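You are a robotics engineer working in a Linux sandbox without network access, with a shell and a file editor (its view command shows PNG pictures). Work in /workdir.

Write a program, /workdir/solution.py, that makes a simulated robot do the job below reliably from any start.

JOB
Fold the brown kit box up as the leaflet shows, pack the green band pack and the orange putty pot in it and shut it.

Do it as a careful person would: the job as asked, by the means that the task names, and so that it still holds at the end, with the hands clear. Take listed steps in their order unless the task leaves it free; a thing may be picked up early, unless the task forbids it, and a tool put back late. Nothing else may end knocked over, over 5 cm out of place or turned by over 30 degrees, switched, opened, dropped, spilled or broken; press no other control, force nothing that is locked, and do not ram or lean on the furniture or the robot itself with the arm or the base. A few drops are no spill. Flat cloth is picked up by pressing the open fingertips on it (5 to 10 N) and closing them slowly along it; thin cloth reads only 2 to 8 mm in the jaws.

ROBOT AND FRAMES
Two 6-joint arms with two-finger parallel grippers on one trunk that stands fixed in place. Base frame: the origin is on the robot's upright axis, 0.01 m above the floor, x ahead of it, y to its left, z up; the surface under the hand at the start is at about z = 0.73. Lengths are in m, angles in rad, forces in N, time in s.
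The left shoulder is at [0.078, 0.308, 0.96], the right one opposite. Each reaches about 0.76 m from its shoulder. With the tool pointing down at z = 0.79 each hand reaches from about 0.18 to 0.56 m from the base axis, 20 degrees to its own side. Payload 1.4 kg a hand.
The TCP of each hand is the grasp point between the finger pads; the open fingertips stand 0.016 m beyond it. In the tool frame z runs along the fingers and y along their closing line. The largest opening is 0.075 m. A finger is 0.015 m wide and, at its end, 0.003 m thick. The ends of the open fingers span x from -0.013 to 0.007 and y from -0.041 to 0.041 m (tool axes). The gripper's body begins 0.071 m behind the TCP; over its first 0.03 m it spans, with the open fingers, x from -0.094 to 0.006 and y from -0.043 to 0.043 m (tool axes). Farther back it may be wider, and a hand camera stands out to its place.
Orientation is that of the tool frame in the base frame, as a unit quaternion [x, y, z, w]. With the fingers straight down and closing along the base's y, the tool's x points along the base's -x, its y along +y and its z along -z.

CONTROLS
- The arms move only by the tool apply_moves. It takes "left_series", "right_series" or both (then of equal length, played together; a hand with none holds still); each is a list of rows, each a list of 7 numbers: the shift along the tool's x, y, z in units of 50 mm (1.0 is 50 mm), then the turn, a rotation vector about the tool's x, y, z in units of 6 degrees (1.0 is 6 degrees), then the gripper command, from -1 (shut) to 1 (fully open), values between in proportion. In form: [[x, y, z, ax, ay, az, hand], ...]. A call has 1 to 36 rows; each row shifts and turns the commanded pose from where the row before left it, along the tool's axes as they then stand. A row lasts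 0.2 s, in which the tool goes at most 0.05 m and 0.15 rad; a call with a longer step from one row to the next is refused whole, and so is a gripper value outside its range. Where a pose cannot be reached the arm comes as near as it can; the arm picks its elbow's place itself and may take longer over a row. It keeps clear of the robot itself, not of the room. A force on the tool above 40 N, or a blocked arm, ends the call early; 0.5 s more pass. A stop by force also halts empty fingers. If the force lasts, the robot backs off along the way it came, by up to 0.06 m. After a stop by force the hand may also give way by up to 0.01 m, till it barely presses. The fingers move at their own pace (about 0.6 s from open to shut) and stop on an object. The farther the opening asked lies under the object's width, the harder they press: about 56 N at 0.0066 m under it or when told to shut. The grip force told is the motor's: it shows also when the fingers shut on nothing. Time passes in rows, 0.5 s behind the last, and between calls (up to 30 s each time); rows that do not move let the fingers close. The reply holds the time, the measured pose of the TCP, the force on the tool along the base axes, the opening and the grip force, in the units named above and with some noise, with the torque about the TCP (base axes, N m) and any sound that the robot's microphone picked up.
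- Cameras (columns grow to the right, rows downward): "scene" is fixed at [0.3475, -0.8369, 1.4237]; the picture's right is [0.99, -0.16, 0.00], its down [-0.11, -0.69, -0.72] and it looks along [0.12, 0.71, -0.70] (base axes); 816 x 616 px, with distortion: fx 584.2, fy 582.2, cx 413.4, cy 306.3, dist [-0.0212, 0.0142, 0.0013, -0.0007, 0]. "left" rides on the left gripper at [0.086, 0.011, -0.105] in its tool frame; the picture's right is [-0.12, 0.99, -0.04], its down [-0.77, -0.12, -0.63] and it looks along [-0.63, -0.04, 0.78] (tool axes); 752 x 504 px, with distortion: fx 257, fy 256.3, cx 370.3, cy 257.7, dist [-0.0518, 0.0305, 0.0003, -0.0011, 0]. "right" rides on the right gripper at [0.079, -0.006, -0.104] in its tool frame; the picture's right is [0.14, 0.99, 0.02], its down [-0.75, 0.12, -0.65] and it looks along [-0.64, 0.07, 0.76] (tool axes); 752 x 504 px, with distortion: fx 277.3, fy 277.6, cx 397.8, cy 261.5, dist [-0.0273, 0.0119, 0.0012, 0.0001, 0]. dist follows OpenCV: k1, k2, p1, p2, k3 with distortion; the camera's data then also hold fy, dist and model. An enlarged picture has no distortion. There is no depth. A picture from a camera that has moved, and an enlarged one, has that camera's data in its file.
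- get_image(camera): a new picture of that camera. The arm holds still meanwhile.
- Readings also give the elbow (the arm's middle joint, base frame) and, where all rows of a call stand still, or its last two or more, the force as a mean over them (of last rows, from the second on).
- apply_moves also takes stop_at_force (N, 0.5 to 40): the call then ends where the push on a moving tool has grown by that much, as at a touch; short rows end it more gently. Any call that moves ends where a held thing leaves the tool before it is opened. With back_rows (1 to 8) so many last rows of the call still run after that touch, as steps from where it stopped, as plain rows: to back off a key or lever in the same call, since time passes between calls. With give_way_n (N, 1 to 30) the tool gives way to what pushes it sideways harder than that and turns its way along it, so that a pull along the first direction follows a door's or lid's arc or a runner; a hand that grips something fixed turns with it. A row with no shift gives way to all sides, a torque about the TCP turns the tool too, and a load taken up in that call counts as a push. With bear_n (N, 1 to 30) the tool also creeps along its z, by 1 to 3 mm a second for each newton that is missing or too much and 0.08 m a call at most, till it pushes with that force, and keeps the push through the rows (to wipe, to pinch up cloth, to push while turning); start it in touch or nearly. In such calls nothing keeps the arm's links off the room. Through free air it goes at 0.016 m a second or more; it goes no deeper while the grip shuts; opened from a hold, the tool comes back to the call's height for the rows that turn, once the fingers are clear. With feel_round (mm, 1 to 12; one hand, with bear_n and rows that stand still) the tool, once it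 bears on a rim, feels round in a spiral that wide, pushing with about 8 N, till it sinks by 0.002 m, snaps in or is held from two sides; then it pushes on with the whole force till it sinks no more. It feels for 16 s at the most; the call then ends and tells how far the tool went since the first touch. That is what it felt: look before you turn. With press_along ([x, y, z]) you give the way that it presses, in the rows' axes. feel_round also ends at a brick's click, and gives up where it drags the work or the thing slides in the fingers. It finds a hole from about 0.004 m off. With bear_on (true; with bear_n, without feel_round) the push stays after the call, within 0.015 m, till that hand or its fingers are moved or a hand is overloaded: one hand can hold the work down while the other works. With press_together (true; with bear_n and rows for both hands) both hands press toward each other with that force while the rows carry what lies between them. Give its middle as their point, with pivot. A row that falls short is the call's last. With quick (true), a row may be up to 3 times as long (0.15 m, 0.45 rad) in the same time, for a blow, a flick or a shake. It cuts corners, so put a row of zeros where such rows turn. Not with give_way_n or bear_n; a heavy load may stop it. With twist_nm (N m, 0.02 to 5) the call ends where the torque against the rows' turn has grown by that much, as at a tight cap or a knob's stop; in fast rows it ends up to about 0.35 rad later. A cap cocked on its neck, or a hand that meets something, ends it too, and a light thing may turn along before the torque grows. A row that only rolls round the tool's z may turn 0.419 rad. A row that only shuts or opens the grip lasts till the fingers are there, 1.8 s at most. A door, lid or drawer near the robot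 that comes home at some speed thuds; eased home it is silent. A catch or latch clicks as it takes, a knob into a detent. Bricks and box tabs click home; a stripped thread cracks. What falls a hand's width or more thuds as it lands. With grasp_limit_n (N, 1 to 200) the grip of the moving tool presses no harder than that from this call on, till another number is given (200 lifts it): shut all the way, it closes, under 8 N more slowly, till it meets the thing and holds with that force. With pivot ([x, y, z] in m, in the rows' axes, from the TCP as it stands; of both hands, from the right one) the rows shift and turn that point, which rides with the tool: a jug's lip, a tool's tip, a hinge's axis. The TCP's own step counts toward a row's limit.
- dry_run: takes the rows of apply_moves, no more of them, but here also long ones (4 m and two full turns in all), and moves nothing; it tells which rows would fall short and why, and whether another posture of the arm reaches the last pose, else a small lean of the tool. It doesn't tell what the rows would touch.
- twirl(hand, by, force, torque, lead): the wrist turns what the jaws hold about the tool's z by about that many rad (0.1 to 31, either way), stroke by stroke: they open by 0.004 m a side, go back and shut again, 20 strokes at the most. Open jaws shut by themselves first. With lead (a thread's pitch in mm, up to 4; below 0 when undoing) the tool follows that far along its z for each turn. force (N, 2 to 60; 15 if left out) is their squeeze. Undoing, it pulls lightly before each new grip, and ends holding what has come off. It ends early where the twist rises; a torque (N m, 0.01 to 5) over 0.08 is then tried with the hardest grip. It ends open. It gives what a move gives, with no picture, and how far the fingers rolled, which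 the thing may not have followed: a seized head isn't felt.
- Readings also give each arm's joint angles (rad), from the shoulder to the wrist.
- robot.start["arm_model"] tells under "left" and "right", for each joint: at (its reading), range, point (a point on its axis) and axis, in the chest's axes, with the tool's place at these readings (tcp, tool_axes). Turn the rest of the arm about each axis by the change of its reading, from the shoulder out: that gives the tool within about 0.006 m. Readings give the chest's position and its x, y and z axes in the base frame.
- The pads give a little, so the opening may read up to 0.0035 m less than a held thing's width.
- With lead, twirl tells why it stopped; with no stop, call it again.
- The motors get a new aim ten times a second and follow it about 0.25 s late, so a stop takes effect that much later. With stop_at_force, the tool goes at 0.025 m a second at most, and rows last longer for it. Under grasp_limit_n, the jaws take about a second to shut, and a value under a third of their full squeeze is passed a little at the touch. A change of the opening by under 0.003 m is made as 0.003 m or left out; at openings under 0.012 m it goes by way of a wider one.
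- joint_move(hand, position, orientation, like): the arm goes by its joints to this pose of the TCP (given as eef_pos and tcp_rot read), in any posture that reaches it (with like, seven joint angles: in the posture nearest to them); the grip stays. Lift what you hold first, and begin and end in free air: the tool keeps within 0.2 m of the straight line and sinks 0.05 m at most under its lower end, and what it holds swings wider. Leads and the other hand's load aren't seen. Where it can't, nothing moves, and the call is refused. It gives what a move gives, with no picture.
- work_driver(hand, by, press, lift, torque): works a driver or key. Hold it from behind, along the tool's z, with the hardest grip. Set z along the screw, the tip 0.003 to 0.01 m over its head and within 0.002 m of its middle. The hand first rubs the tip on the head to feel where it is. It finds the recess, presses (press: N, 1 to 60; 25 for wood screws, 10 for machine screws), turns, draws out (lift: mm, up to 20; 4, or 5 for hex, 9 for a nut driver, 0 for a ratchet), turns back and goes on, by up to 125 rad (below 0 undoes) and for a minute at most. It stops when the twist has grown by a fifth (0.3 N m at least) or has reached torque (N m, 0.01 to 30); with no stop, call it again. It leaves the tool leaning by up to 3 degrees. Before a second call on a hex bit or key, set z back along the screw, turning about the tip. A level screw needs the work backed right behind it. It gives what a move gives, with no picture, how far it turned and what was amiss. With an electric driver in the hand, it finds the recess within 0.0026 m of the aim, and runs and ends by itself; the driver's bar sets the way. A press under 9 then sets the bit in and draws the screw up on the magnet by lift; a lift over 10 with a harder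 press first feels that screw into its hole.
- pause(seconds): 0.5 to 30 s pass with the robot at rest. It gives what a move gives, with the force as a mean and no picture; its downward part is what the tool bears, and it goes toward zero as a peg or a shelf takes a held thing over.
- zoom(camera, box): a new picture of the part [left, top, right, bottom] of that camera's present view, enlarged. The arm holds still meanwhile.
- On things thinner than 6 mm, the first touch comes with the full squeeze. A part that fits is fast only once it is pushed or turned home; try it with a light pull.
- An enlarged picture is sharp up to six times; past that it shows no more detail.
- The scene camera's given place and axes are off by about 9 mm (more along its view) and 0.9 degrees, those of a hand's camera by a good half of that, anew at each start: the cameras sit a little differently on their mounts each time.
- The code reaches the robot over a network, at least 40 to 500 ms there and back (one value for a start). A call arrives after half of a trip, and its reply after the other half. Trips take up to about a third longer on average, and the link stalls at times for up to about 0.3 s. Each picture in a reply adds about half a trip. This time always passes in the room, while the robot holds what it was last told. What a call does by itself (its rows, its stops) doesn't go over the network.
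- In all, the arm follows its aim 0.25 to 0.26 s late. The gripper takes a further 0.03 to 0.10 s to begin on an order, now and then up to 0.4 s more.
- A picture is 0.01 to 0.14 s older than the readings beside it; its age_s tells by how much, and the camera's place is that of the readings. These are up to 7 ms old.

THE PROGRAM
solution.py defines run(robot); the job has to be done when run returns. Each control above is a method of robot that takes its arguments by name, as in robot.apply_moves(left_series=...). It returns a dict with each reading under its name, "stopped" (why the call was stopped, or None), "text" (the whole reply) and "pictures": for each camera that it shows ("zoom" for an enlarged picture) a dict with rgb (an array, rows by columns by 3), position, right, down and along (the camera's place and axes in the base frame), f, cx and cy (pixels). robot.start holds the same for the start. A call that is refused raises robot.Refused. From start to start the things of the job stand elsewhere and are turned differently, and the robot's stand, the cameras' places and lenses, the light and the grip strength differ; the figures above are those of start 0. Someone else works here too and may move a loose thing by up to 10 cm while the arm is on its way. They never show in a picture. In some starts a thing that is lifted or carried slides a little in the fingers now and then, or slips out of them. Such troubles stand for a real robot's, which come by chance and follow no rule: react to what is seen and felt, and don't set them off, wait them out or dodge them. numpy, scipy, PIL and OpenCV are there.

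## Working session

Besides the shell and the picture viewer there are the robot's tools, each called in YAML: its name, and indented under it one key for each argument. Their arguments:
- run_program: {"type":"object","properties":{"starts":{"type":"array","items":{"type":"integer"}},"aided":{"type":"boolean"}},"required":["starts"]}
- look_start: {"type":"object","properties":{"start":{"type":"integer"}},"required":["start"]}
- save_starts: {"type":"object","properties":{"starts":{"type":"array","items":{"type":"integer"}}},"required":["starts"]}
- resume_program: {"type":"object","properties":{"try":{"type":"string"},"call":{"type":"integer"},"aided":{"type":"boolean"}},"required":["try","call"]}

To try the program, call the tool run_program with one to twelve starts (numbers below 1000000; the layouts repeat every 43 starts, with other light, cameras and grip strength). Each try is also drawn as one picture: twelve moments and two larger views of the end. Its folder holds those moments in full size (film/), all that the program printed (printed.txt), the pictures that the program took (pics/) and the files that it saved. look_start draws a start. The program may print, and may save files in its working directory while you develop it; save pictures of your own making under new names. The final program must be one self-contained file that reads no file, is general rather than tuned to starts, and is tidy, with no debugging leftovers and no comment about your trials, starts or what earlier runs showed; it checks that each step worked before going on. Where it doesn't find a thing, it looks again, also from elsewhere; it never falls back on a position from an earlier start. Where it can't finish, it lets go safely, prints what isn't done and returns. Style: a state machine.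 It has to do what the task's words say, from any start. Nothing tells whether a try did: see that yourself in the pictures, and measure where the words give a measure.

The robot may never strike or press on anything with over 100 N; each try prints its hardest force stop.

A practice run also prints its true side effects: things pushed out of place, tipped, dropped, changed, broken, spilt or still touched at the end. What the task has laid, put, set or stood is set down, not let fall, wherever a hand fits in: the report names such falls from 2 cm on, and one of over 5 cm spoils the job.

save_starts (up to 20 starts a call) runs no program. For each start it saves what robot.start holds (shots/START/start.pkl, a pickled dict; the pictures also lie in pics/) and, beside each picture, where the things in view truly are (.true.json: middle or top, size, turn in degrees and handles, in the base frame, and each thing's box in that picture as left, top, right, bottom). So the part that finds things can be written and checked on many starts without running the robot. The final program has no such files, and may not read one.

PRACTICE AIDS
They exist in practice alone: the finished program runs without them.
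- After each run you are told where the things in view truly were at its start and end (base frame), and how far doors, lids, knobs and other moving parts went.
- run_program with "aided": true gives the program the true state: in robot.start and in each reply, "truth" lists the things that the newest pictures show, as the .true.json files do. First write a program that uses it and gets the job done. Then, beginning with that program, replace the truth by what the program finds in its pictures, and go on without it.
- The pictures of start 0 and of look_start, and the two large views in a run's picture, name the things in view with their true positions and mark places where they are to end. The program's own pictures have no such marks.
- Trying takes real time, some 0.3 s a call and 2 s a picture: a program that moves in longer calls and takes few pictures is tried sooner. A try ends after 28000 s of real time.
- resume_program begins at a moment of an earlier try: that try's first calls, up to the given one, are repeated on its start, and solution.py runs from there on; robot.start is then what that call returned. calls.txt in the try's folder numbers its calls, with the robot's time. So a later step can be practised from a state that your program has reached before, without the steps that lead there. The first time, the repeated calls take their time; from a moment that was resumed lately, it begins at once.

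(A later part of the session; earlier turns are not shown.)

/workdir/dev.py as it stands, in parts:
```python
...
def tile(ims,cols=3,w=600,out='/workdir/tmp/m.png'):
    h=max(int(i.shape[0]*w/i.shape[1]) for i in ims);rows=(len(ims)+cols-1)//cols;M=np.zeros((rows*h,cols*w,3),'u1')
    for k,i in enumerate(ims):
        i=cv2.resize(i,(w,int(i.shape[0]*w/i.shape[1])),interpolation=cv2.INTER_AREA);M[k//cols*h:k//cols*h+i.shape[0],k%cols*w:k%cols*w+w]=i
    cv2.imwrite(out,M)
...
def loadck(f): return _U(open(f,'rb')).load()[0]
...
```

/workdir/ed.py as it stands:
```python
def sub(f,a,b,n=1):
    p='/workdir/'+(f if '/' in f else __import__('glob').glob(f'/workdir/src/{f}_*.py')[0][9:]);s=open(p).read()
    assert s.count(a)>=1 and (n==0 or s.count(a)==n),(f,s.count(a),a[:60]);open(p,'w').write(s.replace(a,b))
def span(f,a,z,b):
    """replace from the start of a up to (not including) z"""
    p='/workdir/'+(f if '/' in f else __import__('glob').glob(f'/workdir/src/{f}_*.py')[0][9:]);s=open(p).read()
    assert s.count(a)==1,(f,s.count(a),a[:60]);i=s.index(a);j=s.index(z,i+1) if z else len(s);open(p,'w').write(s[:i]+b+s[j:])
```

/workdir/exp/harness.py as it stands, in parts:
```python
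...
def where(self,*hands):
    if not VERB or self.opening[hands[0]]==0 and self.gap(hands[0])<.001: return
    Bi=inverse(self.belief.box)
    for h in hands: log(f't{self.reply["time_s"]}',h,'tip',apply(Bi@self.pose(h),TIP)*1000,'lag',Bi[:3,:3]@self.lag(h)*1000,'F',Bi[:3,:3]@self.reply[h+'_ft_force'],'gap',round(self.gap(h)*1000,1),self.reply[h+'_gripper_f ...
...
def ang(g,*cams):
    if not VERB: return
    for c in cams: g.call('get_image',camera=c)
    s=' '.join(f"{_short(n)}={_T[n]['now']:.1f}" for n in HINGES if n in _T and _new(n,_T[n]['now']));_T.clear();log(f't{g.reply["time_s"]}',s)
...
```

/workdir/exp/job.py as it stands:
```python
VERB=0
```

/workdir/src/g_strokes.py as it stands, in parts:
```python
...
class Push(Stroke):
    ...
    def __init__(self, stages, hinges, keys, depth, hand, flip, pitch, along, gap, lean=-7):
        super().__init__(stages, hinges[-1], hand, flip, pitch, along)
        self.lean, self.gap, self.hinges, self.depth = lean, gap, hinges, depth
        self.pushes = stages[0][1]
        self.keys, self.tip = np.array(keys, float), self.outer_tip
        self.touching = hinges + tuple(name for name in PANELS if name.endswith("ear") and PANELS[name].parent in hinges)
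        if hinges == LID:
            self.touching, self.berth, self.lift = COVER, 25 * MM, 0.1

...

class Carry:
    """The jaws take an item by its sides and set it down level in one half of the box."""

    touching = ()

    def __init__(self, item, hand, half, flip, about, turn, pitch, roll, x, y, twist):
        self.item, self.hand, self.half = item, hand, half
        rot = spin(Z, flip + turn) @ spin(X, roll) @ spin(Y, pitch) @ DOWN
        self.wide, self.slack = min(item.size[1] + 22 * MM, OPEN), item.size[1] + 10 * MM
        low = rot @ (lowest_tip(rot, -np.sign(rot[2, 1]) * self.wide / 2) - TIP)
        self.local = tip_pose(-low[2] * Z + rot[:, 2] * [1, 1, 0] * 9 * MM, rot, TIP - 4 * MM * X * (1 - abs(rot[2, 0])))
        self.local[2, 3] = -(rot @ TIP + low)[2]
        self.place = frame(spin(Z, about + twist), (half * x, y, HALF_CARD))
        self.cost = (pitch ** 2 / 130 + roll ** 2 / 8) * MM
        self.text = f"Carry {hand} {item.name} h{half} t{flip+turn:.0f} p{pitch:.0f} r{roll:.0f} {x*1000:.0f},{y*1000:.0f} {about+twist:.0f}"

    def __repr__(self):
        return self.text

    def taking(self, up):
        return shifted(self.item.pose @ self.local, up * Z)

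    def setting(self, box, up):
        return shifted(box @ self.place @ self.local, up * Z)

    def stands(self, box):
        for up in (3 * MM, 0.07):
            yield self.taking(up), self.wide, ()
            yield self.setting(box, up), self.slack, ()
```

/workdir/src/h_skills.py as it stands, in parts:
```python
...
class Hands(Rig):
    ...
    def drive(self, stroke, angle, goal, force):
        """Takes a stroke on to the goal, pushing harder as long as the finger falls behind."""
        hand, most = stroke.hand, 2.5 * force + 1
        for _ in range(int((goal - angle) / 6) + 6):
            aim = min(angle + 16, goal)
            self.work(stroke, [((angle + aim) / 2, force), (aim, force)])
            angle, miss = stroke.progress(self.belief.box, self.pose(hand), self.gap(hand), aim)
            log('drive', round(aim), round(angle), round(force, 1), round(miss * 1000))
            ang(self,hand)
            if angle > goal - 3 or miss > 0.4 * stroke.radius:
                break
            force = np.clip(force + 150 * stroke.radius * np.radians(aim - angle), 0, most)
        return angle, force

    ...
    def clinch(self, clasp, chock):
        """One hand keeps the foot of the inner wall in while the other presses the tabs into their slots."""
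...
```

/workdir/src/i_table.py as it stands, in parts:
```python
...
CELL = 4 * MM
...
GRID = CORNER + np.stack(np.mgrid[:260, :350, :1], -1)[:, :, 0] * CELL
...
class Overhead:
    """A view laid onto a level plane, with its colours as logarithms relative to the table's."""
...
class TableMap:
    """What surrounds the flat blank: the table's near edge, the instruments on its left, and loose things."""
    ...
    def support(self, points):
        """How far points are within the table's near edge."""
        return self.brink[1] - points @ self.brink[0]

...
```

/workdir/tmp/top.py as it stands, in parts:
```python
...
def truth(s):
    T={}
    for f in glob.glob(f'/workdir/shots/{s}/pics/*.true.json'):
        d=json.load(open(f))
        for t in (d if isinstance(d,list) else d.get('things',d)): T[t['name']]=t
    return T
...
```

```bash
cd /workdir && cat src/i_table.py src/j_pack.py; sed -n 66,80p src/e_room.py; cat dev.py
```

```text
# ----------------------------------------------------------------------------
# The table from above
# ----------------------------------------------------------------------------

CELL = 4 * MM
CORNER = np.array([-0.1, -0.8, 0])
GRID = CORNER + np.stack(np.mgrid[:260, :350, :1], -1)[:, :, 0] * CELL


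def painted(shapes, size=GRID.shape[:2], corner=CORNER):
    """A map with the convex hulls of these sets of points filled in."""
    out = np.zeros(size, np.float32)
    for points in shapes:
        cells = np.round((points - corner)[:, 1::-1] / CELL * 16).astype(np.int32)
        cv2.fillConvexPoly(out, cv2.convexHull(cells), 1, shift=4)
    return out


def grown(area, distance):
    return cv2.distanceTransform((area == 0).astype(np.uint8), cv2.DIST_L2, 5) * CELL <= distance


def outlines(angles):
    return [apply(pose, PANELS[name].outline) for name, pose in panel_frames(angles).items()]


class Overhead:
    """A view laid onto a level plane, with its colours as logarithms relative to the table's."""

    def __init__(self, belief, view, height=0.0):
        camera = belief.camera(view)[0]
        self.eye, self.level = camera[:3, 3], belief.box[2, 3] + height
        points = apply(inverse(camera), GRID + self.level * Z)
        pixels = view.pixels(points)
        self.seen = view.inside(pixels) & (sample(view.hidden, pixels) == 0)
        self.seen &= np.abs(points[..., :2]).max(-1) < 1.6 * points[..., 2]
        self.seen &= np.linalg.norm(points, axis=-1) < 3 * (self.eye[2] - self.level)
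        colour = np.log(sample(view.smooth, pixels))
        self.colour = colour - self.table_colour(colour)
        self.warmth = self.colour[..., 0] - self.colour[..., 2]

    def table_colour(self, colour):
        """The usual colour of the brighter parts before the robot."""
        middle = colour[self.seen & (np.linalg.norm(GRID - (0.5, -0.25, 0), axis=-1) < 0.3)]
        if not len(middle):
            return np.zeros(3)
        return np.median(middle[middle[:, 2] > np.percentile(middle[:, 2], 92) - 0.25], 0)

    def card(self):
        """From 1 where it shows card to -1 where it shows something else."""
        return (np.clip(np.minimum(self.warmth - 0.2, 0.8 - self.warmth) / 0.07, -1, 1) * self.seen).astype(np.float32)

    def cast(self, points):
        """Where points appear on the plane."""
        rays = points - self.eye
        return self.eye + rays * ((self.level - self.eye[2]) / np.minimum(rays[:, 2:], -0.03))


def locate_box(belief, views, turns):
    """Searches the table for the box as it is believed to be folded; gives how well it matches, up to 1."""
    overheads = [Overhead(belief, view) for view in views]
    half, centre = 100, belief.box[:3, 3]
    cards = [np.pad(overhead.card(), half) for overhead in overheads]
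    best = -np.inf,
    for yaw in belief.yaw + np.asarray(turns):
        shapes = [apply(frame(spin(Z, yaw), centre), outline) for outline in outlines(belief.angles)]
        masks = [painted(map(overhead.cast, shapes), (2 * half + 1,) * 2, centre - half * CELL) for overhead in overheads]
        scores = sum(cv2.matchTemplate(card, mask, cv2.TM_CCORR) for card, mask in zip(cards, masks))
        best = max(best, (scores.max(), yaw, np.unravel_index(scores.argmax(), scores.shape), masks))
    score, yaw, (row, column), masks = best
    seen = sum((np.abs(card[row:row + 2 * half + 1, column:column + 2 * half + 1]) * mask).sum()
               for card, mask in zip(cards, masks))
    belief.expect_box(*GRID[row, column, :2], (yaw + 180) % 360 - 180, 12 * MM, 3)
    return score / (seen + 300)


def prism(points, low, high):
    return np.vstack([np.asarray(points) * [1, 1, 0] + level * Z for level in (low, high)])


class TableMap:
    """What surrounds the flat blank: the table's near edge, the instruments on its left, and loose things."""

    def __init__(self, belief, views):
        overheads = [Overhead(belief, view) for view in views]
        colours = np.ma.array([o.colour for o in overheads], mask=[np.dstack([~o.seen] * 3) for o in overheads])
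        colour = np.ma.median(colours, 0).data
        warmth = colour[..., 0] - colour[..., 2]
        self.centre = belief.box[:3, 3]
        blank = painted(apply(belief.box, outline) for outline in outlines({}))
        self.known = ~colours.mask.all((0, 3)) & ~grown(blank, 6 * MM)
        self.dark = (colour.mean(2) < -0.4) & (warmth > -0.4)
        self.brink, self.fence = self.border(180), self.border(90)
        within = (self.support(GRID) > 0.02) & (self.before_fence(GRID) > 8 * MM)
        things = (np.abs(warmth - 0.07) > 0.14) | (colours.mean(3).max(0).filled(0) < -0.5)
        things = (things & self.known & within).astype(np.uint8)
        things = cv2.morphologyEx(things, cv2.MORPH_OPEN, np.ones((3, 3)))
        table = self.centre[2]
        self.pieces = []
        for contour in cv2.findContours(things, cv2.RETR_EXTERNAL, cv2.CHAIN_APPROX_SIMPLE)[0]:
            columns, rows = cv2.convexHull(contour)[:, 0].T
            hull = GRID[rows, columns]
            if 100 < cv2.contourArea(contour) and np.linalg.norm(hull - (0.42, -0.2, 0), axis=1).min() < 0.42:
                heap = np.median(colour[painted([hull]) > 0]) < -0.55
                self.pieces.append(prism(hull, 0, table + (0.07 if heap else 0.01)))
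        taken = painted(self.pieces) + (self.before_fence(GRID) < 0) > 0
        outside, inside = (cv2.distanceTransform(area.astype(np.uint8), cv2.DIST_L2, 5) for area in (~taken, taken))
        self.spare = (outside - inside) * CELL
        for (way, distance), start, height in ((self.fence, 10 * MM, 0.125), (self.brink, 0, 0)):
            corners = [way * (distance + depth) + np.cross(way, Z) * along for depth in (start, 1) for along in (-1, 1)]
            self.pieces.append(prism(corners, 0, table + height))

    def border(self, bearing):
        """The straight line, roughly across this bearing, at which the bright table ends: its normal and distance."""
        best = -np.inf,
        near = self.known & (np.abs((GRID - self.centre) @ heading(bearing + 90)) < 0.33)
        for way in map(heading, bearing + np.arange(-14, 14.1, 0.5)):
            bins = np.clip(((GRID - self.centre)[near] @ way / CELL).astype(int), 0, 120)
            share = (np.bincount(bins, self.dark[near], 121) + 1) / (np.bincount(bins, minlength=121) + 2)
            rise = np.correlate(share, [-0.1] * 6 + [-0.2] * 2 + [0.5] * 2) - 0.002 * np.arange(112)
            step = rise[15:].argmax() + 15
            best = max(best, (rise[step], (step + 8) * CELL + self.centre @ way, tuple(way)))
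        return np.array(best[2]), best[1]

    def clearance(self, points):
        return sample(self.spare, (points - CORNER)[..., 1::-1] / CELL)

    def support(self, points):
        """How far points are within the table's near edge."""
        return self.brink[1] - points @ self.brink[0]

    def before_fence(self, points):
        return self.fence[1] - points @ self.fence[0]


# ----------------------------------------------------------------------------
# The things to be packed
# ----------------------------------------------------------------------------

ROUND = np.array([heading(angle) for angle in range(5, 360, 10)])
MAT = 10 * MM


class Item:
    """A flat thing of a strong colour; its pose is that of the middle of its underside."""

    def __init__(self, name, size, corner, edge, tint, berths):
        self.name, self.size, self.tint = name, np.array(size) * MM, np.array(tint)
        self.round = size[0] == size[1]
        core, rises = np.sign(ROUND) * (self.size / 2 - corner * MM), np.radians([0, 45, 90])
        self.body = np.vstack([prism(core + ROUND * (corner - edge + edge * np.sin(rise)) * MM, low, self.size[2] - low)
                               for rise, low in zip(rises, edge * (1 - np.cos(rises)) * MM)])
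        self.berths = [frame(spin(Z, yaw), (sx * x * MM, sy * y * MM, 0)) for x, y, yaw in berths
                       for sx in (1, -1) for sy in (1, -1)]
        self.pose, self.grip, self.packed = None, None, False

    def rays(self, view):
        """The camera's rays that show its colour, and which of them are in plain sight."""
        colour = np.log(view.smooth)
        colour -= np.median(colour[colour[..., 2] >= np.percentile(colour[..., 2], 90)], 0)
        strength = ((colour @ self.tint.T).min(2) * (view.smooth.max(2) > 35)).astype(np.float32)
        broad = cv2.morphologyEx(strength, cv2.MORPH_OPEN, np.ones((5, 5)))
        labels = cv2.connectedComponents((strength > np.clip(broad + 0.15, 0.25, 1)).astype(np.uint8))[1]
        pixels = np.argwhere(np.isin(labels, labels[broad > 1.1]))[:, ::-1]
        if not len(pixels):
            return np.zeros((0, 3)), np.zeros(0, bool)
        flat = cv2.undistortPoints(((pixels - view.centre) / view.focal)[:, None], np.eye(3), view.dist)[:, 0]
        return np.c_[flat, np.ones(len(flat))], view.inside(pixels) & (view.hidden[pixels[:, 1], pixels[:, 0]] == 0)

    def fit(self, camera, rays, plain, guesses, spreads):
        """The pose near one of the guesses whose outline best matches the rays, and the share that matches."""
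        reach = rays @ ROUND.T
        plain, reach = plain[reach.argmax(0)], reach.max(0)

        def misses(change, guess):
            body = apply(inverse(camera) @ guess @ twist(change * spreads), self.body)
            depth = np.maximum(body[:, 2:], 0.01)
            return np.r_[((body / depth @ ROUND.T).max(0) - reach)[plain] / (0.004 + MM / depth.mean()), change]

        result, guess = min(((least_squares(misses, np.zeros(6), loss="cauchy", max_nfev=40, args=(guess,)), guess)
                             for guess in guesses), key=lambda found: found[0].cost)
        return guess @ twist(result.x * spreads), (np.abs(result.fun[:-6]) < 2).sum() / len(ROUND)

    def find(self, belief, table_map, view):
        """Its pose where a view shows it lying, and how much of its outline matches."""
        camera = belief.camera(view)[0]
        rays, plain = self.rays(view)
        ways = rays @ camera[:3, :3].T
        spots = camera[:3, 3] + ways * ((belief.box[2, 3] + self.size[2] - camera[2, 3]) / np.minimum(ways[:, 2:], -0.01))
        on_table = (table_map.before_fence(spots) > -0.03) & (table_map.support(spots) > 0)
        on_table &= np.linalg.norm((spots - (0.5, -0.1, 0))[:, :2], axis=1) < 0.42
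        if on_table.sum() < 60:
            return None, 0
        own = on_table & (np.linalg.norm(spots - np.median(spots[on_table], 0), axis=1) < self.size[0] + 0.02)
        middle = np.append(cv2.minAreaRect(spots[own if own.any() else on_table, :2].astype(np.float32))[0], belief.box[2, 3])
        in_box = (np.abs(apply(inverse(belief.box), middle)) < 0.08).all()
        middle[2] += HALF_CARD if in_box else MAT * (table_map.clearance(middle[None])[0] < 0.01) - HALF_CARD
        guesses = [frame(spin(Z, yaw), middle) for yaw in range(0, 1 if self.round else 180, 30)]
        return self.fit(camera, rays[own], plain[own], guesses, (0.03, 0.03, 0.0005, 0.002, 0.002, 0.6))


def make_items():
    return [Item("green band pack", (100, 46, 18), 9, 8, [(-2.5, 2.5, 0), (0, 5, -5)], [(38, 0, 90), (20, 24, 0)]),
            Item("orange putty pot", (56, 56, 24), 28, 2, [(1.9, -0.95, -0.95)], [(42, 28, 0)])]


# ----------------------------------------------------------------------------
# Packing
# ----------------------------------------------------------------------------

STOWAGE = np.array([78, 65]) * MM
PINCH = 11 * MM


def bearing_of(way):
    return np.degrees(np.arctan2(way[1], way[0]))


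def stowed_by(item, place):
    """How far an item at this place in the box keeps from where wings and flap come down."""
    return STOWAGE - np.abs(apply(place, item.body)[:, :2]).max(0)


def straddle(lean, roll, gap):
    """The tool with its lowest fingertip on the ground and the middle of its pads over the origin."""
    rot = spin(Y, -lean) @ DOWN
    pose = frame(spin(X, roll)) @ tip_pose(rot[:, 2] * 9 * MM, rot, TIP - 4 * MM * X * (1 - abs(rot[2, 0])))
    return shifted(pose, -min(apply(pose, lowest_tip(rot, side * gap / 2))[2] for side in SIGNS) * Z)


class Take(Plan):
    """The jaws take an item by its sides; closing, they turn it square to themselves."""

    def __init__(self, item, hand, end, turn, lean, roll, along, slack):
        self.item, self.hand, self.end, self.turn, self.lean, self.along = item, hand, end, turn, lean, along
        askew = 0 if item.round else abs(turn)
        self.gap = min(item.size[1] + slack + 0.55 * MM * askew, OPEN)
        self.local = frame(spin(Z, end)) @ frame(spin(Z, turn), along * X) @ straddle(lean, roll, self.gap)
        self.cost = (lean ** 2 / 130 + roll ** 2 / 8 + askew ** 2 / 15) * MM + 30 * along ** 2
        self.cost += 2 * (22 * MM - slack)

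    def __repr__(self):
        return f"Take {self.hand} {self.item.name[:5]} e{self.end:.0f} t{self.turn:.0f} l{self.lean:.0f} a{self.along*1000:.0f} g{self.gap*1000:.0f}"

    def pose(self, up):
        return shifted(self.item.pose @ self.local, up * Z)

    def stands(self, box):
        return [(self.pose(up), self.gap, ()) for up in (3 * MM, 0.05)]


class Drag(Plan):
    """Shut fingertips press on an item that is out of reach and draw it towards their shoulder."""

    length = 40 * MM

    def __init__(self, item, hand, turn, lean):
        self.hand, self.way = hand, unit((SHOULDER[hand] - item.pose[:3, 3]) * [1, 1, 0])
        along = 0 if item.round else 0.3 * item.size[0] * np.sign(item.pose[:3, 0] @ self.way)
        rot = attitude(bearing_of(-self.way) + turn, bearing_of(self.way), lean)
        self.pose = tip_pose(apply(item.pose, (along, 0, item.size[2])), rot, lowest_tip(rot))
        self.cost = lean * 0.3 * MM + (0 if item.round else 0.05 * abs(item.pose[:3, 1] @ self.way))

    def stands(self, box):
        return [(shifted(self.pose, way), SHUT, ()) for way in (0.04 * Z, 0 * Z, self.length * self.way)]


class Put(Plan):
    """Sets a held item down in the box; if the hand leans less than it did, the floor turns it level in the jaws."""

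    def __init__(self, item, other, others, hand, taken, about, turn, x, y, lean, roll):
        self.item, self.hand, self.gap, self.tilt = item, hand, item.size[1] + 9 * MM, abs(lean - taken)
        self.place = frame(spin(Z, about + turn), (x, y, HALF_CARD))
        self.local = straddle(lean, roll, self.gap)
        reach = (apply(self.place, item.body) @ ROUND.T).max(0)
        apart = max(((apply(place, other.body) @ ROUND.T).min(0) - reach).max() for place in others)
        self.spare = np.r_[2 * stowed_by(item, self.place), apart - (3 * MM if other.packed else 8 * MM)]
        self.cost = (self.tilt ** 2 / 40 + roll ** 2 / 4) * MM
        self.text = f"Put {hand} {x*1000:.0f},{y*1000:.0f} y{about+turn:.0f} l{lean:.0f} r{roll:.0f} {self.spare*1000}"

    def __repr__(self):
        return self.text

    def pose(self, box, up):
        along = 0 if self.item.round else apply(self.item.grip, TIP - PINCH * Z)[0]
        return box @ self.place @ shifted(self.local, along * X + up * Z)

    def hover(self, box):
        return self.pose(box, 0.075 + 0.7 * self.item.size[0] * np.sin(np.radians(self.tilt)))

    def stands(self, box):
        return [(pose, self.gap, ()) for pose in (self.pose(box, 2 * MM), self.pose(box, 0.04), self.hover(box))]


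class Packer(Hands):
    """Finds the items, takes them and sets them down in the box."""

    def __init__(self, robot):
        super().__init__(robot)
        self.items, self.map, self.taken = make_items(), None, None

    def sight(self, item, views):
        """Takes in where these views show an item lying; tells whether they do."""
        pose, share = max((item.find(self.belief, self.map, view) for view in views), key=lambda found: found[1])
        report_item(item, pose, share)
        if share > 0.6:
            if item.pose is not None and pose[:3, 0] @ item.pose[:3, 0] < 0:
                pose = pose @ frame(spin(Z, 180))
            item.pose, self.obstacles[item.name] = pose, apply(pose, item.body)
        return share > 0.6

    def seek(self, item):
        """Looks for an item where it was last seen, and then all over the table."""
        centre = self.belief.box[:3, 3]
        targets = [] if item.pose is None else [item.pose[:3, 3]]
        for target in targets + [centre + way for way in (0.15 * X, 0 * X, 0.12 * X - 0.15 * Y)]:
            for hand, turn in itertools.product(HANDS[::1 if target[1] > -0.05 else -1], (0, 45)):
                with contextlib.suppress(NoRoom):
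                    view = self.peer(hand, target, turn)
                    for other in self.items:
                        if other is not item:
                            self.sight(other, [view])
                    if self.sight(item, [view]):
                        return
        raise Trouble("the %s is not to be seen" % item.name)

    def peer(self, hand, target, turn=0):
        self.park(OTHER[hand])
        self.travel(hand, self.viewpoint(hand, target, turn, 0, 0.13), OPEN)
        return self.picture(hand)

    def takes(self, item):
        found = []
        for hand in HANDS:
            ends = [bearing_of(item.pose[:3, 3] - SHOULDER[hand]) - bearing_of(item.pose[:3, 0])] if item.round else (0, 180)
            turns, alongs = ((-100, 100), (0, 0)) if item.round else ((-22, 22), (-22 * MM, 0))
            found += self.families(Take, (item, hand), [ends], [turns, (-10, 50), (-10, 10), alongs, (13 * MM, 22 * MM)])
        return found

    def plan_for(self, item, families):
        """The best plan for handling an item, which does not count as being in the way itself."""
        body = self.obstacles.pop(item.name)
        try:
            return roomiest(families)[0]
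        finally:
            self.obstacles[item.name] = body

    def drag(self, item):
        drag = self.plan_for(item, self.families(Drag, (item,), [HANDS], [(-115, 115), (10, 65)]))
        self.park(OTHER[drag.hand])
        self.travel(drag.hand, shifted(drag.pose, 0.04 * Z), SHUT)
        self.land(drag.hand, drag.pose)
        poses = [shifted(self.pose(drag.hand), way * drag.way) for way in (0, drag.length + 10 * MM)]
        self.move(drag.hand, [pressing(drag.hand, pose, -3 * Z) for pose in poses] + [shifted(poses[1], 0.04 * Z)], 0.008)

    def take(self, item):
        take = self.plan_for(item, self.takes(item))
        hand, expected = take.hand, take.pose(0.05)
        self.park(OTHER[hand])
        self.travel(hand, expected, take.gap)
        if not self.sight(item, [self.picture(hand)]) or np.linalg.norm((take.pose(0.05) - expected)[:3, 3]) > 0.02:
            raise Trouble("the %s is no longer where it was" % item.name)
        self.land(hand, take.pose(0))
        self.move(hand, [shifted(self.pose(hand), 2.5 * MM * Z), SHUT, SHUT], 0.01, grasp_limit_n=14)
        self.where(hand)
        if abs(self.gap(hand) - item.size[1]) > 7 * MM:
            raise Trouble("the jaws have missed the %s" % item.name)
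        self.taken, item.grip = take, shifted(straddle(take.lean, 0, 0), take.along * X + 2 * MM * Z)
        del self.obstacles[item.name]
        self.move(hand, [take.pose(0.05)], 0.02)

    def carrying(self, hand):
        return bool(self.taken) and self.taken.hand == hand and self.gap(hand) > self.taken.item.size[1] / 2

    def carry(self, goal):
        hand, item = self.taken.hand, self.taken.item
        space = self.space(hand)
        space.load = apply(inverse(item.grip), block(*zip(item.body.min(0) - 8 * MM, item.body.max(0) + 8 * MM)))[None]
        self.move(hand, space.route(self.aim(hand), goal, self.gap(hand)), 0.03)

    def check_grip(self):
        """Sees how the item now sits in the jaws, and where the box is below it."""
        hand, item = self.taken.hand, self.taken.item
        view = self.picture(hand)
        camera, (rays, plain) = self.belief.camera(view)[0], item.rays(view)
        if not self.carrying(hand):
            raise Trouble("the %s has slipped out of the jaws" % item.name)
        pose = self.pose(hand) @ inverse(item.grip)
        own = unit(rays) @ unit(apply(inverse(camera), pose[:3, 3])) > 0.8
        if own.any():
            seen, share = item.fit(camera, rays[own], plain[own], [pose], (0.012, 0.001, 0.004, 0.02, 0.15, 0.02))
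            log('in hand', round(share, 2), (inverse(pose) @ seen)[:3, 3] * 1000, np.degrees(rotvec((inverse(pose) @ seen)[:3, :3])))
            pose = seen if share > 0.3 else pose
        item.grip = inverse(pose) @ self.pose(hand)
        view.hide([apply(inverse(camera) @ pose, item.body[::5])])
        self.take_in([view], {})

    def put(self):
        hand, item, belief = self.taken.hand, self.taken.item, self.belief
        other, = (each for each in self.items if each is not item)
        others = [inverse(belief.box) @ other.pose] if other.packed else other.berths
        put, = roomiest(self.families(Put, (item, other, others, hand, self.taken.lean), [(-90, -45, 0, 45, 90) * 2],
                                      [(-25, 25), (-0.05, 0.05), (-0.038, 0.038), (-15, 35), (-8, 8)]))
        self.carry(put.hover(belief.box))
        self.check_grip()
        trim = self.settle(hand, put.hover(belief.box))
        self.set_down(shifted(put.pose(belief.box, 0), trim), put.gap, 0.075)
        item.pose = belief.box @ put.place
        if not self.sight(item, [self.picture(hand)]):
            self.seek(item)
        item.packed = stowed_by(item, inverse(belief.box) @ item.pose).min() > -4 * MM

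    def set_down(self, pose, gap, lift):
        hand = self.taken.hand
        self.move(hand, [shifted(pose, 1.5 * MM * Z)], 0.01, stop_at_force=GUARD)
        self.where(hand)
        self.taken = None
        self.move(hand, [gap, gap, gap, shifted(pose, lift * Z)], 0.015)
        parts = np.concatenate([arm_parts(self.hand, pose, round(gap, 3), joints), apply(pose, self.load)])
        pieces, needs = self.folded(tuple(dict(angles).items()))
        self.last = distances(extents(parts, self.directions), pieces) - needs
        return np.r_[margins, parts[4:, :, 2].min() - self.box[2, 3] - 6 * MM, self.last.min(0)]

    def room(self, pose, gap):
        return self.rooms(pose, gap).min()

    def sweep(self, corners):
        """The poses along straight lines in joint space."""
        for a, b in zip(corners, corners[1:]):
            count = int(np.abs((b - a) * [3, 3, 2, 1.5, 1.5, 1]).max() / 0.13) + 1
            for share in np.arange(1, count + 1) / count:
                yield forward(self.hand, a + (b - a) * share)

import glob,pickle,sys,json,time,os
for f in sorted(glob.glob('/workdir/src/[a-z]_*.py')): exec(compile(open(f).read(),f,'exec'))
np.set_printoptions(precision=2,suppress=True,linewidth=200)
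def dbg(view,scale=1):
    im=view.rgb[...,::-1].copy();sk,miss,top,met=view.debug
    for p,f,m in zip(sk.pixels,sk.free,met):
        cv2.circle(im,tuple(int(round(x*16)) for x in p),20,((0,255,0) if f else (255,255,0)) if m else ((0,0,255) if f else (255,0,255)),-1,cv2.LINE_AA,4)
    return im
def tile(ims,cols=3,w=600,out='/workdir/tmp/m.png'):
    h=max(int(i.shape[0]*w/i.shape[1]) for i in ims);rows=(len(ims)+cols-1)//cols;M=np.zeros((rows*h,cols*w,3),'u1')
    for k,i in enumerate(ims):
        i=cv2.resize(i,(w,int(i.shape[0]*w/i.shape[1])),interpolation=cv2.INTER_AREA);M[k//cols*h:k//cols*h+i.shape[0],k%cols*w:k%cols*w+w]=i
    cv2.imwrite(out,M)
def vset(d):
    v=View.__new__(View);d=dict(d);v.rgb=cv2.imdecode(d.pop('jpg'),1);v.hidden=cv2.imdecode(d.pop('hid'),0);v.__dict__.update(d);v.smooth=cv2.GaussianBlur(v.rgb.astype(np.float32),(0,0),0.8)+8;return v
def loadfit(f):
    d=pickle.load(open(f,'rb'));b=Belief.__new__(Belief);b.__dict__.update(d['belief']);return b,[vset(v) for v in d['views']],d
class _U(pickle.Unpickler):
    def persistent_load(s,p): return None if p[0]=='robot' else vset(p[1]) if p[0]=='view' else globals()[p[1]]
def loadck(f): return _U(open(f,'rb')).load()[0]
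log=print
```

```bash
cd /workdir && python3 - <<'E'
from ed import *
sub('k','endswith("ear")','endswith(" ear")',0)
sub('g','endswith("ear")','endswith(" ear")',0)
span('g','\n\nclass Carry:',None,'')
sub('h','''        ang(self,hand)
        self.clinch(clasp, chock)

    def bear_down''','''        ang(self,hand)

    def bear_down''')
E
./mk exp/job.py && time python3 fake.py 1 7
```

```text
1 cpu68 t809 n345 short0 shifts3 12 7 16 12 8 8 27 1 3 15 -0 4 14 8 17 14 10 3 6 10 11 18 14 -2 13 1 14 12 4 8 8 2
7 cpu77 t416 n171 short0 shifts10 2 12 16 9 10 13 15 -14 16 -14 16 -14 16 4 16 -6 16 -6 16 -7 16 -10 16 -24 20
   #120 roomiest -13.8 160 Tuck left far at0 f-1 p-11 t-20 l-9 g0 Hold right [ 57. -166.] lean [-3. 3.] x [0.3 1. ] ['1:0 q[ -30. 44. 6. 42. -16. -115.]', '2:-8 q[ -34. 46. 2. 42. -16. -120.]',
   #127 roomiest -13.7 186 Tuck left far at0 f-1 p-2 t-20 l-9 g0 Hold right [ -15. -151.] lean [-1. 1.] x [-0.4 0.9] ['0:-3 p8-5', '1:0 q[ -31. 42. 6. 47. -9. -115.]', '2:-7 q[ -35. 45. 1. 48. 
   #130 roomiest -13.6 151 Tuck left far at0 f-1 p-13 t-20 l-9 g0 Hold right [ -22. -200.] lean [ 0. -2.] x [-0.9 0.5] ['1:1 q[ -30. 45. 5. 41. -18. -115.]', '2:-8 q[ -34. 47. 1. 41. -19. -119.
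   #154 roomiest -5.6 45 Tuck right near at0 f1 p-13 t12 l-2 g0 Hold left [ 69. 170.] lean [ 3. 11.] x [-0.9 0.5] ['4:0 p8-P', '5:-6 p8-P'] []
   #157 roomiest -5.8 47 Tuck right near at0 f1 p-12 t14 l-2 g0 Hold left [ 58. 170.] lean [ 5. 15.] x [-0.9 0.5] ['4:0 p8-P', '5:-6 p8-P'] []
   #160 roomiest -7.3 109 Tuck left near at0 f1 p25 t30 l-2 g0 Hold right [ 32. -192.] lean [-1. 0.] x [ 0.1 -1. ] ['0:-2 q[ -43. 30. 40. 8. -21. -116.]', '3:-0 q[ -42. 42. 18. 20. -24. -115.]'
   #163 roomiest -9.6 139 Tuck left near at0 f1 p25 t30 l-2 g0 Hold right [ 70. -165.] lean [-2. 0.] x [-1. 0.2] ['0:-5 q[ -45. 32. 37. 9. -21. -118.]', '1:2 q[ -41. 35. 29. 15. -22. -114.]', '
   #166 roomiest -24.4 705 Tuck left near at0 f1 p25 t30 l-2 g0 Hold right [ -65. -149.] lean [2. 1.] x [0.3 1. ] ['0:-19 q[ -47. 30. 40. 4. -19. -126.]', '1:-11 q[ -43. 33. 33. 10. -20. -121.]
real	1m17.941s
user	2m23.710s
sys	0m0.360s
```

```bash
cd /workdir && grep -E "bring|roomiest|TROUBLE" tmp/fake7/log.txt | grep -v Peer | cut -c1-220; echo; grep -E "bring" tmp/fake1/log.txt | cut -c1-200
```

```text
#20 roomiest 2.5 17 Prise right far at-21 f1 p11 g42 Hold left [-37.  28.] lean [-5.  8.] x [-0.1  1. ]
#31 roomiest 11.7 27 Push right far at4 f1 p23 g44 Hold left [28. 42.] lean [-2. 29.] x [-0.6 -0.7]
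#48 bring [ 292.7 -150.4   -3.9] [ 361.2 -114.3   14.6] [-2.2  0.7  0.9  0.4  0.   0.   0.   0. ] 62.2
#49 roomiest 15.9 1 Grip right far at-0 f-1 p-1 g0
#55 roomiest 8.9 22 Prise right near at-60 f-1 p-25 g62 Hold left [ 12. -47.] lean [-0. 22.] x [-0.8  0.6]
#66 bring [ 361.2 -114.3   14.6] [ 361.2 -112.    14.9] [-2.2  0.6  1.   0.3  0.   0.   0.   0. ] 3.2
#66 roomiest 9.5 25 Push right near at-60 f-1 p-22 g61 Hold left [ -3. -20.] lean [-3. 20.] x [-1.   0.2]
#82 bring [ 361.2 -114.3   14.6] [ 359.2 -107.    14. ] [-1.8  0.4  1.3  0.4  0.   0.   0.   0. ] 2.7
#82 roomiest 12.9 8 Tuck right far at0 f1 p2 t0 l-9 g0 Hold left [-43. 109.] lean [-2.  1.] x [0.2 1. ]
#101 bring [ 361.2 -114.3   14.6] [ 359.2 -107.    14. ] [-1.8  0.4  1.3  0.4  0.   0.   0.   0. ] 2.7
#101 roomiest 15.0 8 Tuck right near at0 f-1 p0 t1 l-9 g0 Hold left [ 48. 131.] lean [-2.  1.] x [-0.2  1. ]
#120 bring [ 361.2 -114.3   14.6] [ 359.2 -107.    14. ] [-1.8  0.4  1.3  0.4  0.   0.   0.   0. ] 2.7
#120 roomiest -13.8 160 Tuck left far at0 f-1 p-11 t-20 l-9 g0 Hold right [  57. -166.] lean [-3.  3.] x [0.3 1. ] ['1:0 q[ -30.   44.    6.   42.  -16. -115.]', '2:-8 q[ -34.   46.    2.   42.  -16. -120.]', '3:-14 q[ -
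#120 TROUBLE the hands have no room for the next step
#120 bring [ 361.2 -114.3   14.6] [355.4 -92.5  14.5] [-1.6  0.2  0.2  0.2  0.   0.   0.   0. ] 1.8
#121 roomiest 15.9 1 Grip right far at-0 f-1 p-0 g0
#127 roomiest -13.7 186 Tuck left far at0 f-1 p-2 t-20 l-9 g0 Hold right [ -15. -151.] lean [-1.  1.] x [-0.4  0.9] ['0:-3 p8-5', '1:0 q[ -31.   42.    6.   47.   -9. -115.]', '2:-7 q[ -35.   45.    1.   48.   -9. -119.]
#127 TROUBLE the hands have no room for the next step
#127 bring [355.4 -92.5  14.5] [ 363.1 -123.6   14.1] [-1.7  0.2  1.4  0.4  0.   0.   0.   0. ] 4.2
#127 roomiest 15.9 1 Grip right far at0 f-1 p0 g0
#130 roomiest -13.6 151 Tuck left far at0 f-1 p-13 t-20 l-9 g0 Hold right [ -22. -200.] lean [ 0. -2.] x [-0.9  0.5] ['1:1 q[ -30.   45.    5.   41.  -18. -115.]', '2:-8 q[ -34.   47.    1.   41.  -19. -119.]', '3:-14 q[
#130 TROUBLE the hands have no room for the next step
#130 bring [ 363.1 -123.6   14.1] [ 339.3 -104.8    4.3] [-2.8  0.6  2.   0.6  0.   0.   0.   0. ] 8.0
#130 roomiest 15.9 1 Grip right far at0 f-1 p0 g0
#133 roomiest 3.5 19 Tuck left far at0 f-1 p-7 t-20 l-9 g0 Hold right [ -31. -200.] lean [-0. -0.] x [-0.8  0.5]
#149 bring [ 339.3 -104.8    4.3] [ 357.6 -106.3   11.8] [-1.9  0.3  1.   0.4  0.   0.   0.   0. ] 4.0
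#150 roomiest 15.9 1 Grip right far at0 f-1 p-1 g0
#154 roomiest -5.6 45 Tuck right near at0 f1 p-13 t12 l-2 g0 Hold left [ 69. 170.] lean [ 3. 11.] x [-0.9  0.5] ['4:0 p8-P', '5:-6 p8-P'] []
#154 TROUBLE the hands have no room for the next step
#154 bring [ 357.6 -106.3   11.8] [ 359.7 -106.7   13. ] [-2.7  0.8  1.3  0.4  0.   0.   0.   0. ] 5.0
#154 roomiest 15.9 1 Grip right far at-0 f-1 p-1 g0
#157 roomiest -5.8 47 Tuck right near at0 f1 p-12 t14 l-2 g0 Hold left [ 58. 170.] lean [ 5. 15.] x [-0.9  0.5] ['4:0 p8-P', '5:-6 p8-P'] []
#157 TROUBLE the hands have no room for the next step
#157 bring [ 359.7 -106.7   13. ] [ 356.4 -105.1   11.3] [-1.4  0.2  0.7  0.4  0.   0.   0.   0. ] 1.4
#157 roomiest 15.9 1 Grip right far at-0 f1 p-1 g0
#160 roomiest -7.3 109 Tuck left near at0 f1 p25 t30 l-2 g0 Hold right [  32. -192.] lean [-1.  0.] x [ 0.1 -1. ] ['0:-2 q[ -43.   30.   40.    8.  -21. -116.]', '3:-0 q[ -42.   42.   18.   20.  -24. -115.]', '4:-6 q[ -4
#160 TROUBLE the hands have no room for the next step
#160 bring [ 356.4 -105.1   11.3] [ 360.5 -121.9   11.1] [-2.7  0.5  1.1  0.4  0.   0.   0.   0. ] 5.2
#160 roomiest 15.9 1 Grip right far at0 f-1 p1 g0
#163 roomiest -9.6 139 Tuck left near at0 f1 p25 t30 l-2 g0 Hold right [  70. -165.] lean [-2.  0.] x [-1.   0.2] ['0:-5 q[ -45.   32.   37.    9.  -21. -118.]', '1:2 q[ -41.   35.   29.   15.  -22. -114.]', '2:1 q[ -42.
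#163 TROUBLE the hands have no room for the next step
#163 bring [ 360.5 -121.9   11.1] [ 363.2 -115.5   16.8] [-1.   0.7 -0.1  0.3  0.   0.   0.   0. ] 1.7
#163 roomiest 15.9 1 Grip right far at-0 f-1 p-1 g0
#166 roomiest -24.4 705 Tuck left near at0 f1 p25 t30 l-2 g0 Hold right [ -65. -149.] lean [2. 1.] x [0.3 1. ] ['0:-19 q[ -47.   30.   40.    4.  -19. -126.]', '1:-11 q[ -43.   33.   33.   10.  -20. -121.]', '2:-12 q[ -4
#166 TROUBLE the hands have no room for the next step
#166 bring [ 363.2 -115.5   16.8] [ 362.9 -114.5   16.1] [-2.   0.4  0.3  0.4  0.   0.   0.   0. ] 2.1
#166 roomiest 20.3 1 Grip right near at0 f-1 p1 g0

#42 bring [ 365.  -183.7   -2.2] [ 405.  -123.1    8. ] [0. 0. 0. 0. 0. 0. 0. 0.] 7.9
#60 bring [ 405.  -123.1    8. ] [ 405.  -123.1    8. ] [0. 0. 0. 0. 0. 0. 0. 0.] 0.0
#71 bring [ 405.  -123.1    8. ] [ 395.  -122.7    5. ] [0. 0. 0. 0. 0. 0. 0. 0.] 0.2
#91 bring [ 405.  -123.1    8. ] [ 395.  -122.7    5. ] [0. 0. 0. 0. 0. 0. 0. 0.] 0.2
#106 bring [ 405.  -123.1    8. ] [ 395.  -122.7    5. ] [0. 0. 0. 0. 0. 0. 0. 0.] 0.2
#125 bring [ 405.  -123.1    8. ] [ 395.  -122.7    5. ] [0. 0. 0. 0. 0. 0. 0. 0.] 0.2
#138 bring [ 405.  -123.1    8. ] [ 395.  -122.7    5. ] [0. 0. 0. 0. 0. 0. 0. 0.] 0.2
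#151 bring [ 405.  -123.1    8. ] [ 395.  -122.7    5. ] [0. 0. 0. 0. 0. 0. 0. 0.] 0.2
#168 bring [ 405.  -123.1    8. ] [ 395.  -122.7    5. ] [ 0. -0.  0.  0.  0.  0.  0.  0.] 0.2
#198 bring [ 405.  -123.1    8. ] [370.   13.2   0. ] [ 0. -0.  0.  0.  0.  0.  0.  0.] 25.0
#215 bring [370.   13.2   0. ] [370.   13.2   0. ] [ 0. -0.  0.  0.  0.  0.  0.  0.] 0.0
#233 bring [370.   13.2   0. ] [395.   12.4   6. ] [0. 0. 0. 0. 0. 0. 0. 0.] 1.1
#245 bring [370.   13.2   0. ] [395.   12.4   6. ] [0. 0. 0. 0. 0. 0. 0. 0.] 1.1
#258 bring [370.   13.2   0. ] [390.   12.5   4. ] [ 0. -0.  0.  0.  0.  0.  0.  0.] 0.7
#265 bring [370.   13.2   0. ] [390.   12.5   4. ] [ 0. -0.  0.  0.  0.  0.  0.  0.] 0.7
#280 bring [370.   13.2   0. ] [385.  -47.3   3. ] [-0. -0. -0.  0.  0.  0.  0.  0.] 4.9
#295 bring [385.  -47.3   3. ] [385.  -47.3   3. ] [-0. -0. -0.  0.  0.  0.  0.  0.] 0.0
#331 bring [385.  -47.3   3. ] [385.  -47.3   3. ] [0. 0. 0. 0. 0. 0. 0. 0.] 0.0
```

```bash
cd /workdir && cat tmp/t5.py; cat tmp/top.py; ls runs | tail -12; ls runs/071_start7 shots/7/pics
```

```text
import sys,warnings;sys.path.insert(0,'/workdir/tmp');warnings.simplefilter('ignore')
from top import *
A=[]
for s in(1,3,4,5,7,8,10,12,14,17):
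    g=loadck(glob.glob(f'/workdir/runs/071_start{s}/ck*')[0]);b=g.belief;T=truth(s)
    t=time.time();M=TableMap(b,g.views);t=time.time()-t
    O=[Overhead(b,v) for v in g.views]
    C=np.nanmedian([np.where(o.seen[...,None],o.colour,np.nan) for o in O],0)
    im=np.nan_to_num(np.exp(C)*200).clip(0,255).astype('u1')[...,::-1].copy()
    im[np.abs(M.spare)<.0045]=0,0,255;im[np.abs(M.support(GRID))<.003]=0,255,255;A.append(im[30:230,20:290])
    o=[]
    for n in('green band pack','orange putty pot'):
        v=g.views[1];c=np.log(v.smooth);c-=np.median(c[c[...,2]>=np.percentile(c[...,2],90)],0)
        k=(c[...,1]-c[...,0]>.35)&(c[...,1]-c[...,2]>.1) if n[0]=='g' else c[...,0]-c[...,2]>.7
        k&=v.smooth.max(2)>45
        if k.any(): o+=[np.median(c[k],0)]
    print(s,round(t,1),[round(p[:,2].max()-b.box[2,3],2) for p in M.pieces],*o)
tile(A,5,330)
import sys;sys.path.insert(0,'/workdir')
from dev import *
def truth(s):
    T={}
    for f in glob.glob(f'/workdir/shots/{s}/pics/*.true.json'):
        d=json.load(open(f))
        for t in (d if isinstance(d,list) else d.get('things',d)): T[t['name']]=t
    return T
if __name__=='__main__':
    ims=[]
    for s in range(20):
        st=pickle.load(open(f'/workdir/shots/{s}/start.pkl','rb'));T=truth(s);z=T['brown kit box']['centre'][2]
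        v=View('scene',st['pictures']['scene'])
        P=np.stack(list(np.meshgrid(np.arange(.1,.85,.0025),np.arange(.5,-.75,-.0025))),-1);P=np.dstack([P,np.full(P.shape[:2],z)])
        im=sample(v.rgb,v.pixels(apply(inverse(v.read),P)))[...,::-1].copy()
        for x in(.2,.4,.6):
            for y in(-.6,-.4,-.2,0,.2): cv2.drawMarker(im,(int((x-.1)*400),int((.5-y)*400)),(0,0,255),0,7)
        cv2.putText(im,str(s),(4,20),0,.7,(0,255,255),2);ims.append(im)
    tile(ims,7,270)
    for n,t in truth(0).items():
        if 'kit box' not in n and 'lead' not in n and 'plug' not in n: print(n,{k:v for k,v in t.items() if k in('centre','size','top','yaw')})
069_start0
070_start0
071_start1
071_start10
071_start12
071_start14
071_start17
071_start3
071_start4
071_start5
071_start7
071_start8
runs/071_start7:
calls.txt
ck018.pkl
film
film.png
fit007.pkl
fit015.pkl
fit018.pkl
log.txt
pics
printed.txt
solution.py

shots/7/pics:
000_left.json
000_left.png
000_left.true.json
000_right.json
000_right.png
000_right.true.json
000_scene.json
000_scene.png
000_scene.true.json
```

View /workdir/shots/7/pics/000_scene.png

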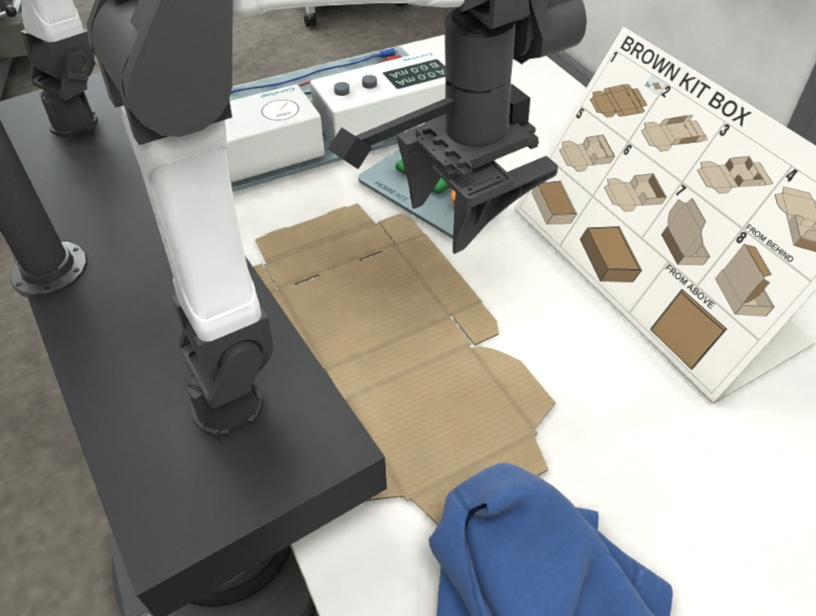

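```bash
cd /workdir && cat > tmp/t11.py <<'E'
import sys,warnings;sys.path.insert(0,'/workdir/tmp');warnings.simplefilter('ignore')
from top import *
A=[]
for s in(7,8,14,17):
    g=loadck(glob.glob(f'/workdir/runs/071_start{s}/ck*')[0]);b=g.belief;T=truth(s)
    M=TableMap(b,g.views)
    O=[Overhead(b,v) for v in g.views]
    C=np.nanmedian([np.where(o.seen[...,None],o.colour,np.nan) for o in O],0)
    im=np.nan_to_num(np.exp(C)*200).clip(0,255).astype('u1')[...,::-1].copy()
    im[np.abs(M.spare)<.0045]=0,0,255;im[np.abs(M.support(GRID))<.003]=0,255,255
    for x in (.2,.3,.4,.5,.6):
        for y in(-.5,-.4,-.3,-.2,-.1,0,.1): im[round((x+.1)/CELL),round((y+.8)/CELL)]=255,0,0
    A.append(im[50:210,40:270])
tile(A,2,690)
for s in range(20):
    T=truth(s)
    print(s,[(n,t.get('centre',t.get('top')),t['size'],t['yaw']) for n,t in T.items() if 'leaf' in n or 'mat' in n or 'stand' in n])
print([n for n in T if 'kit box' not in n])
E
rm -f tmp/m.png; python3 tmp/t11.py
```

```text
0 []
1 []
2 []
3 []
4 []
5 []
6 []
7 []
8 []
9 []
10 []
11 []
12 []
13 []
14 []
15 []
16 []
17 []
18 []
19 []
['green band pack', 'orange putty pot', 'suction unit', 'muscle stimulator']
```

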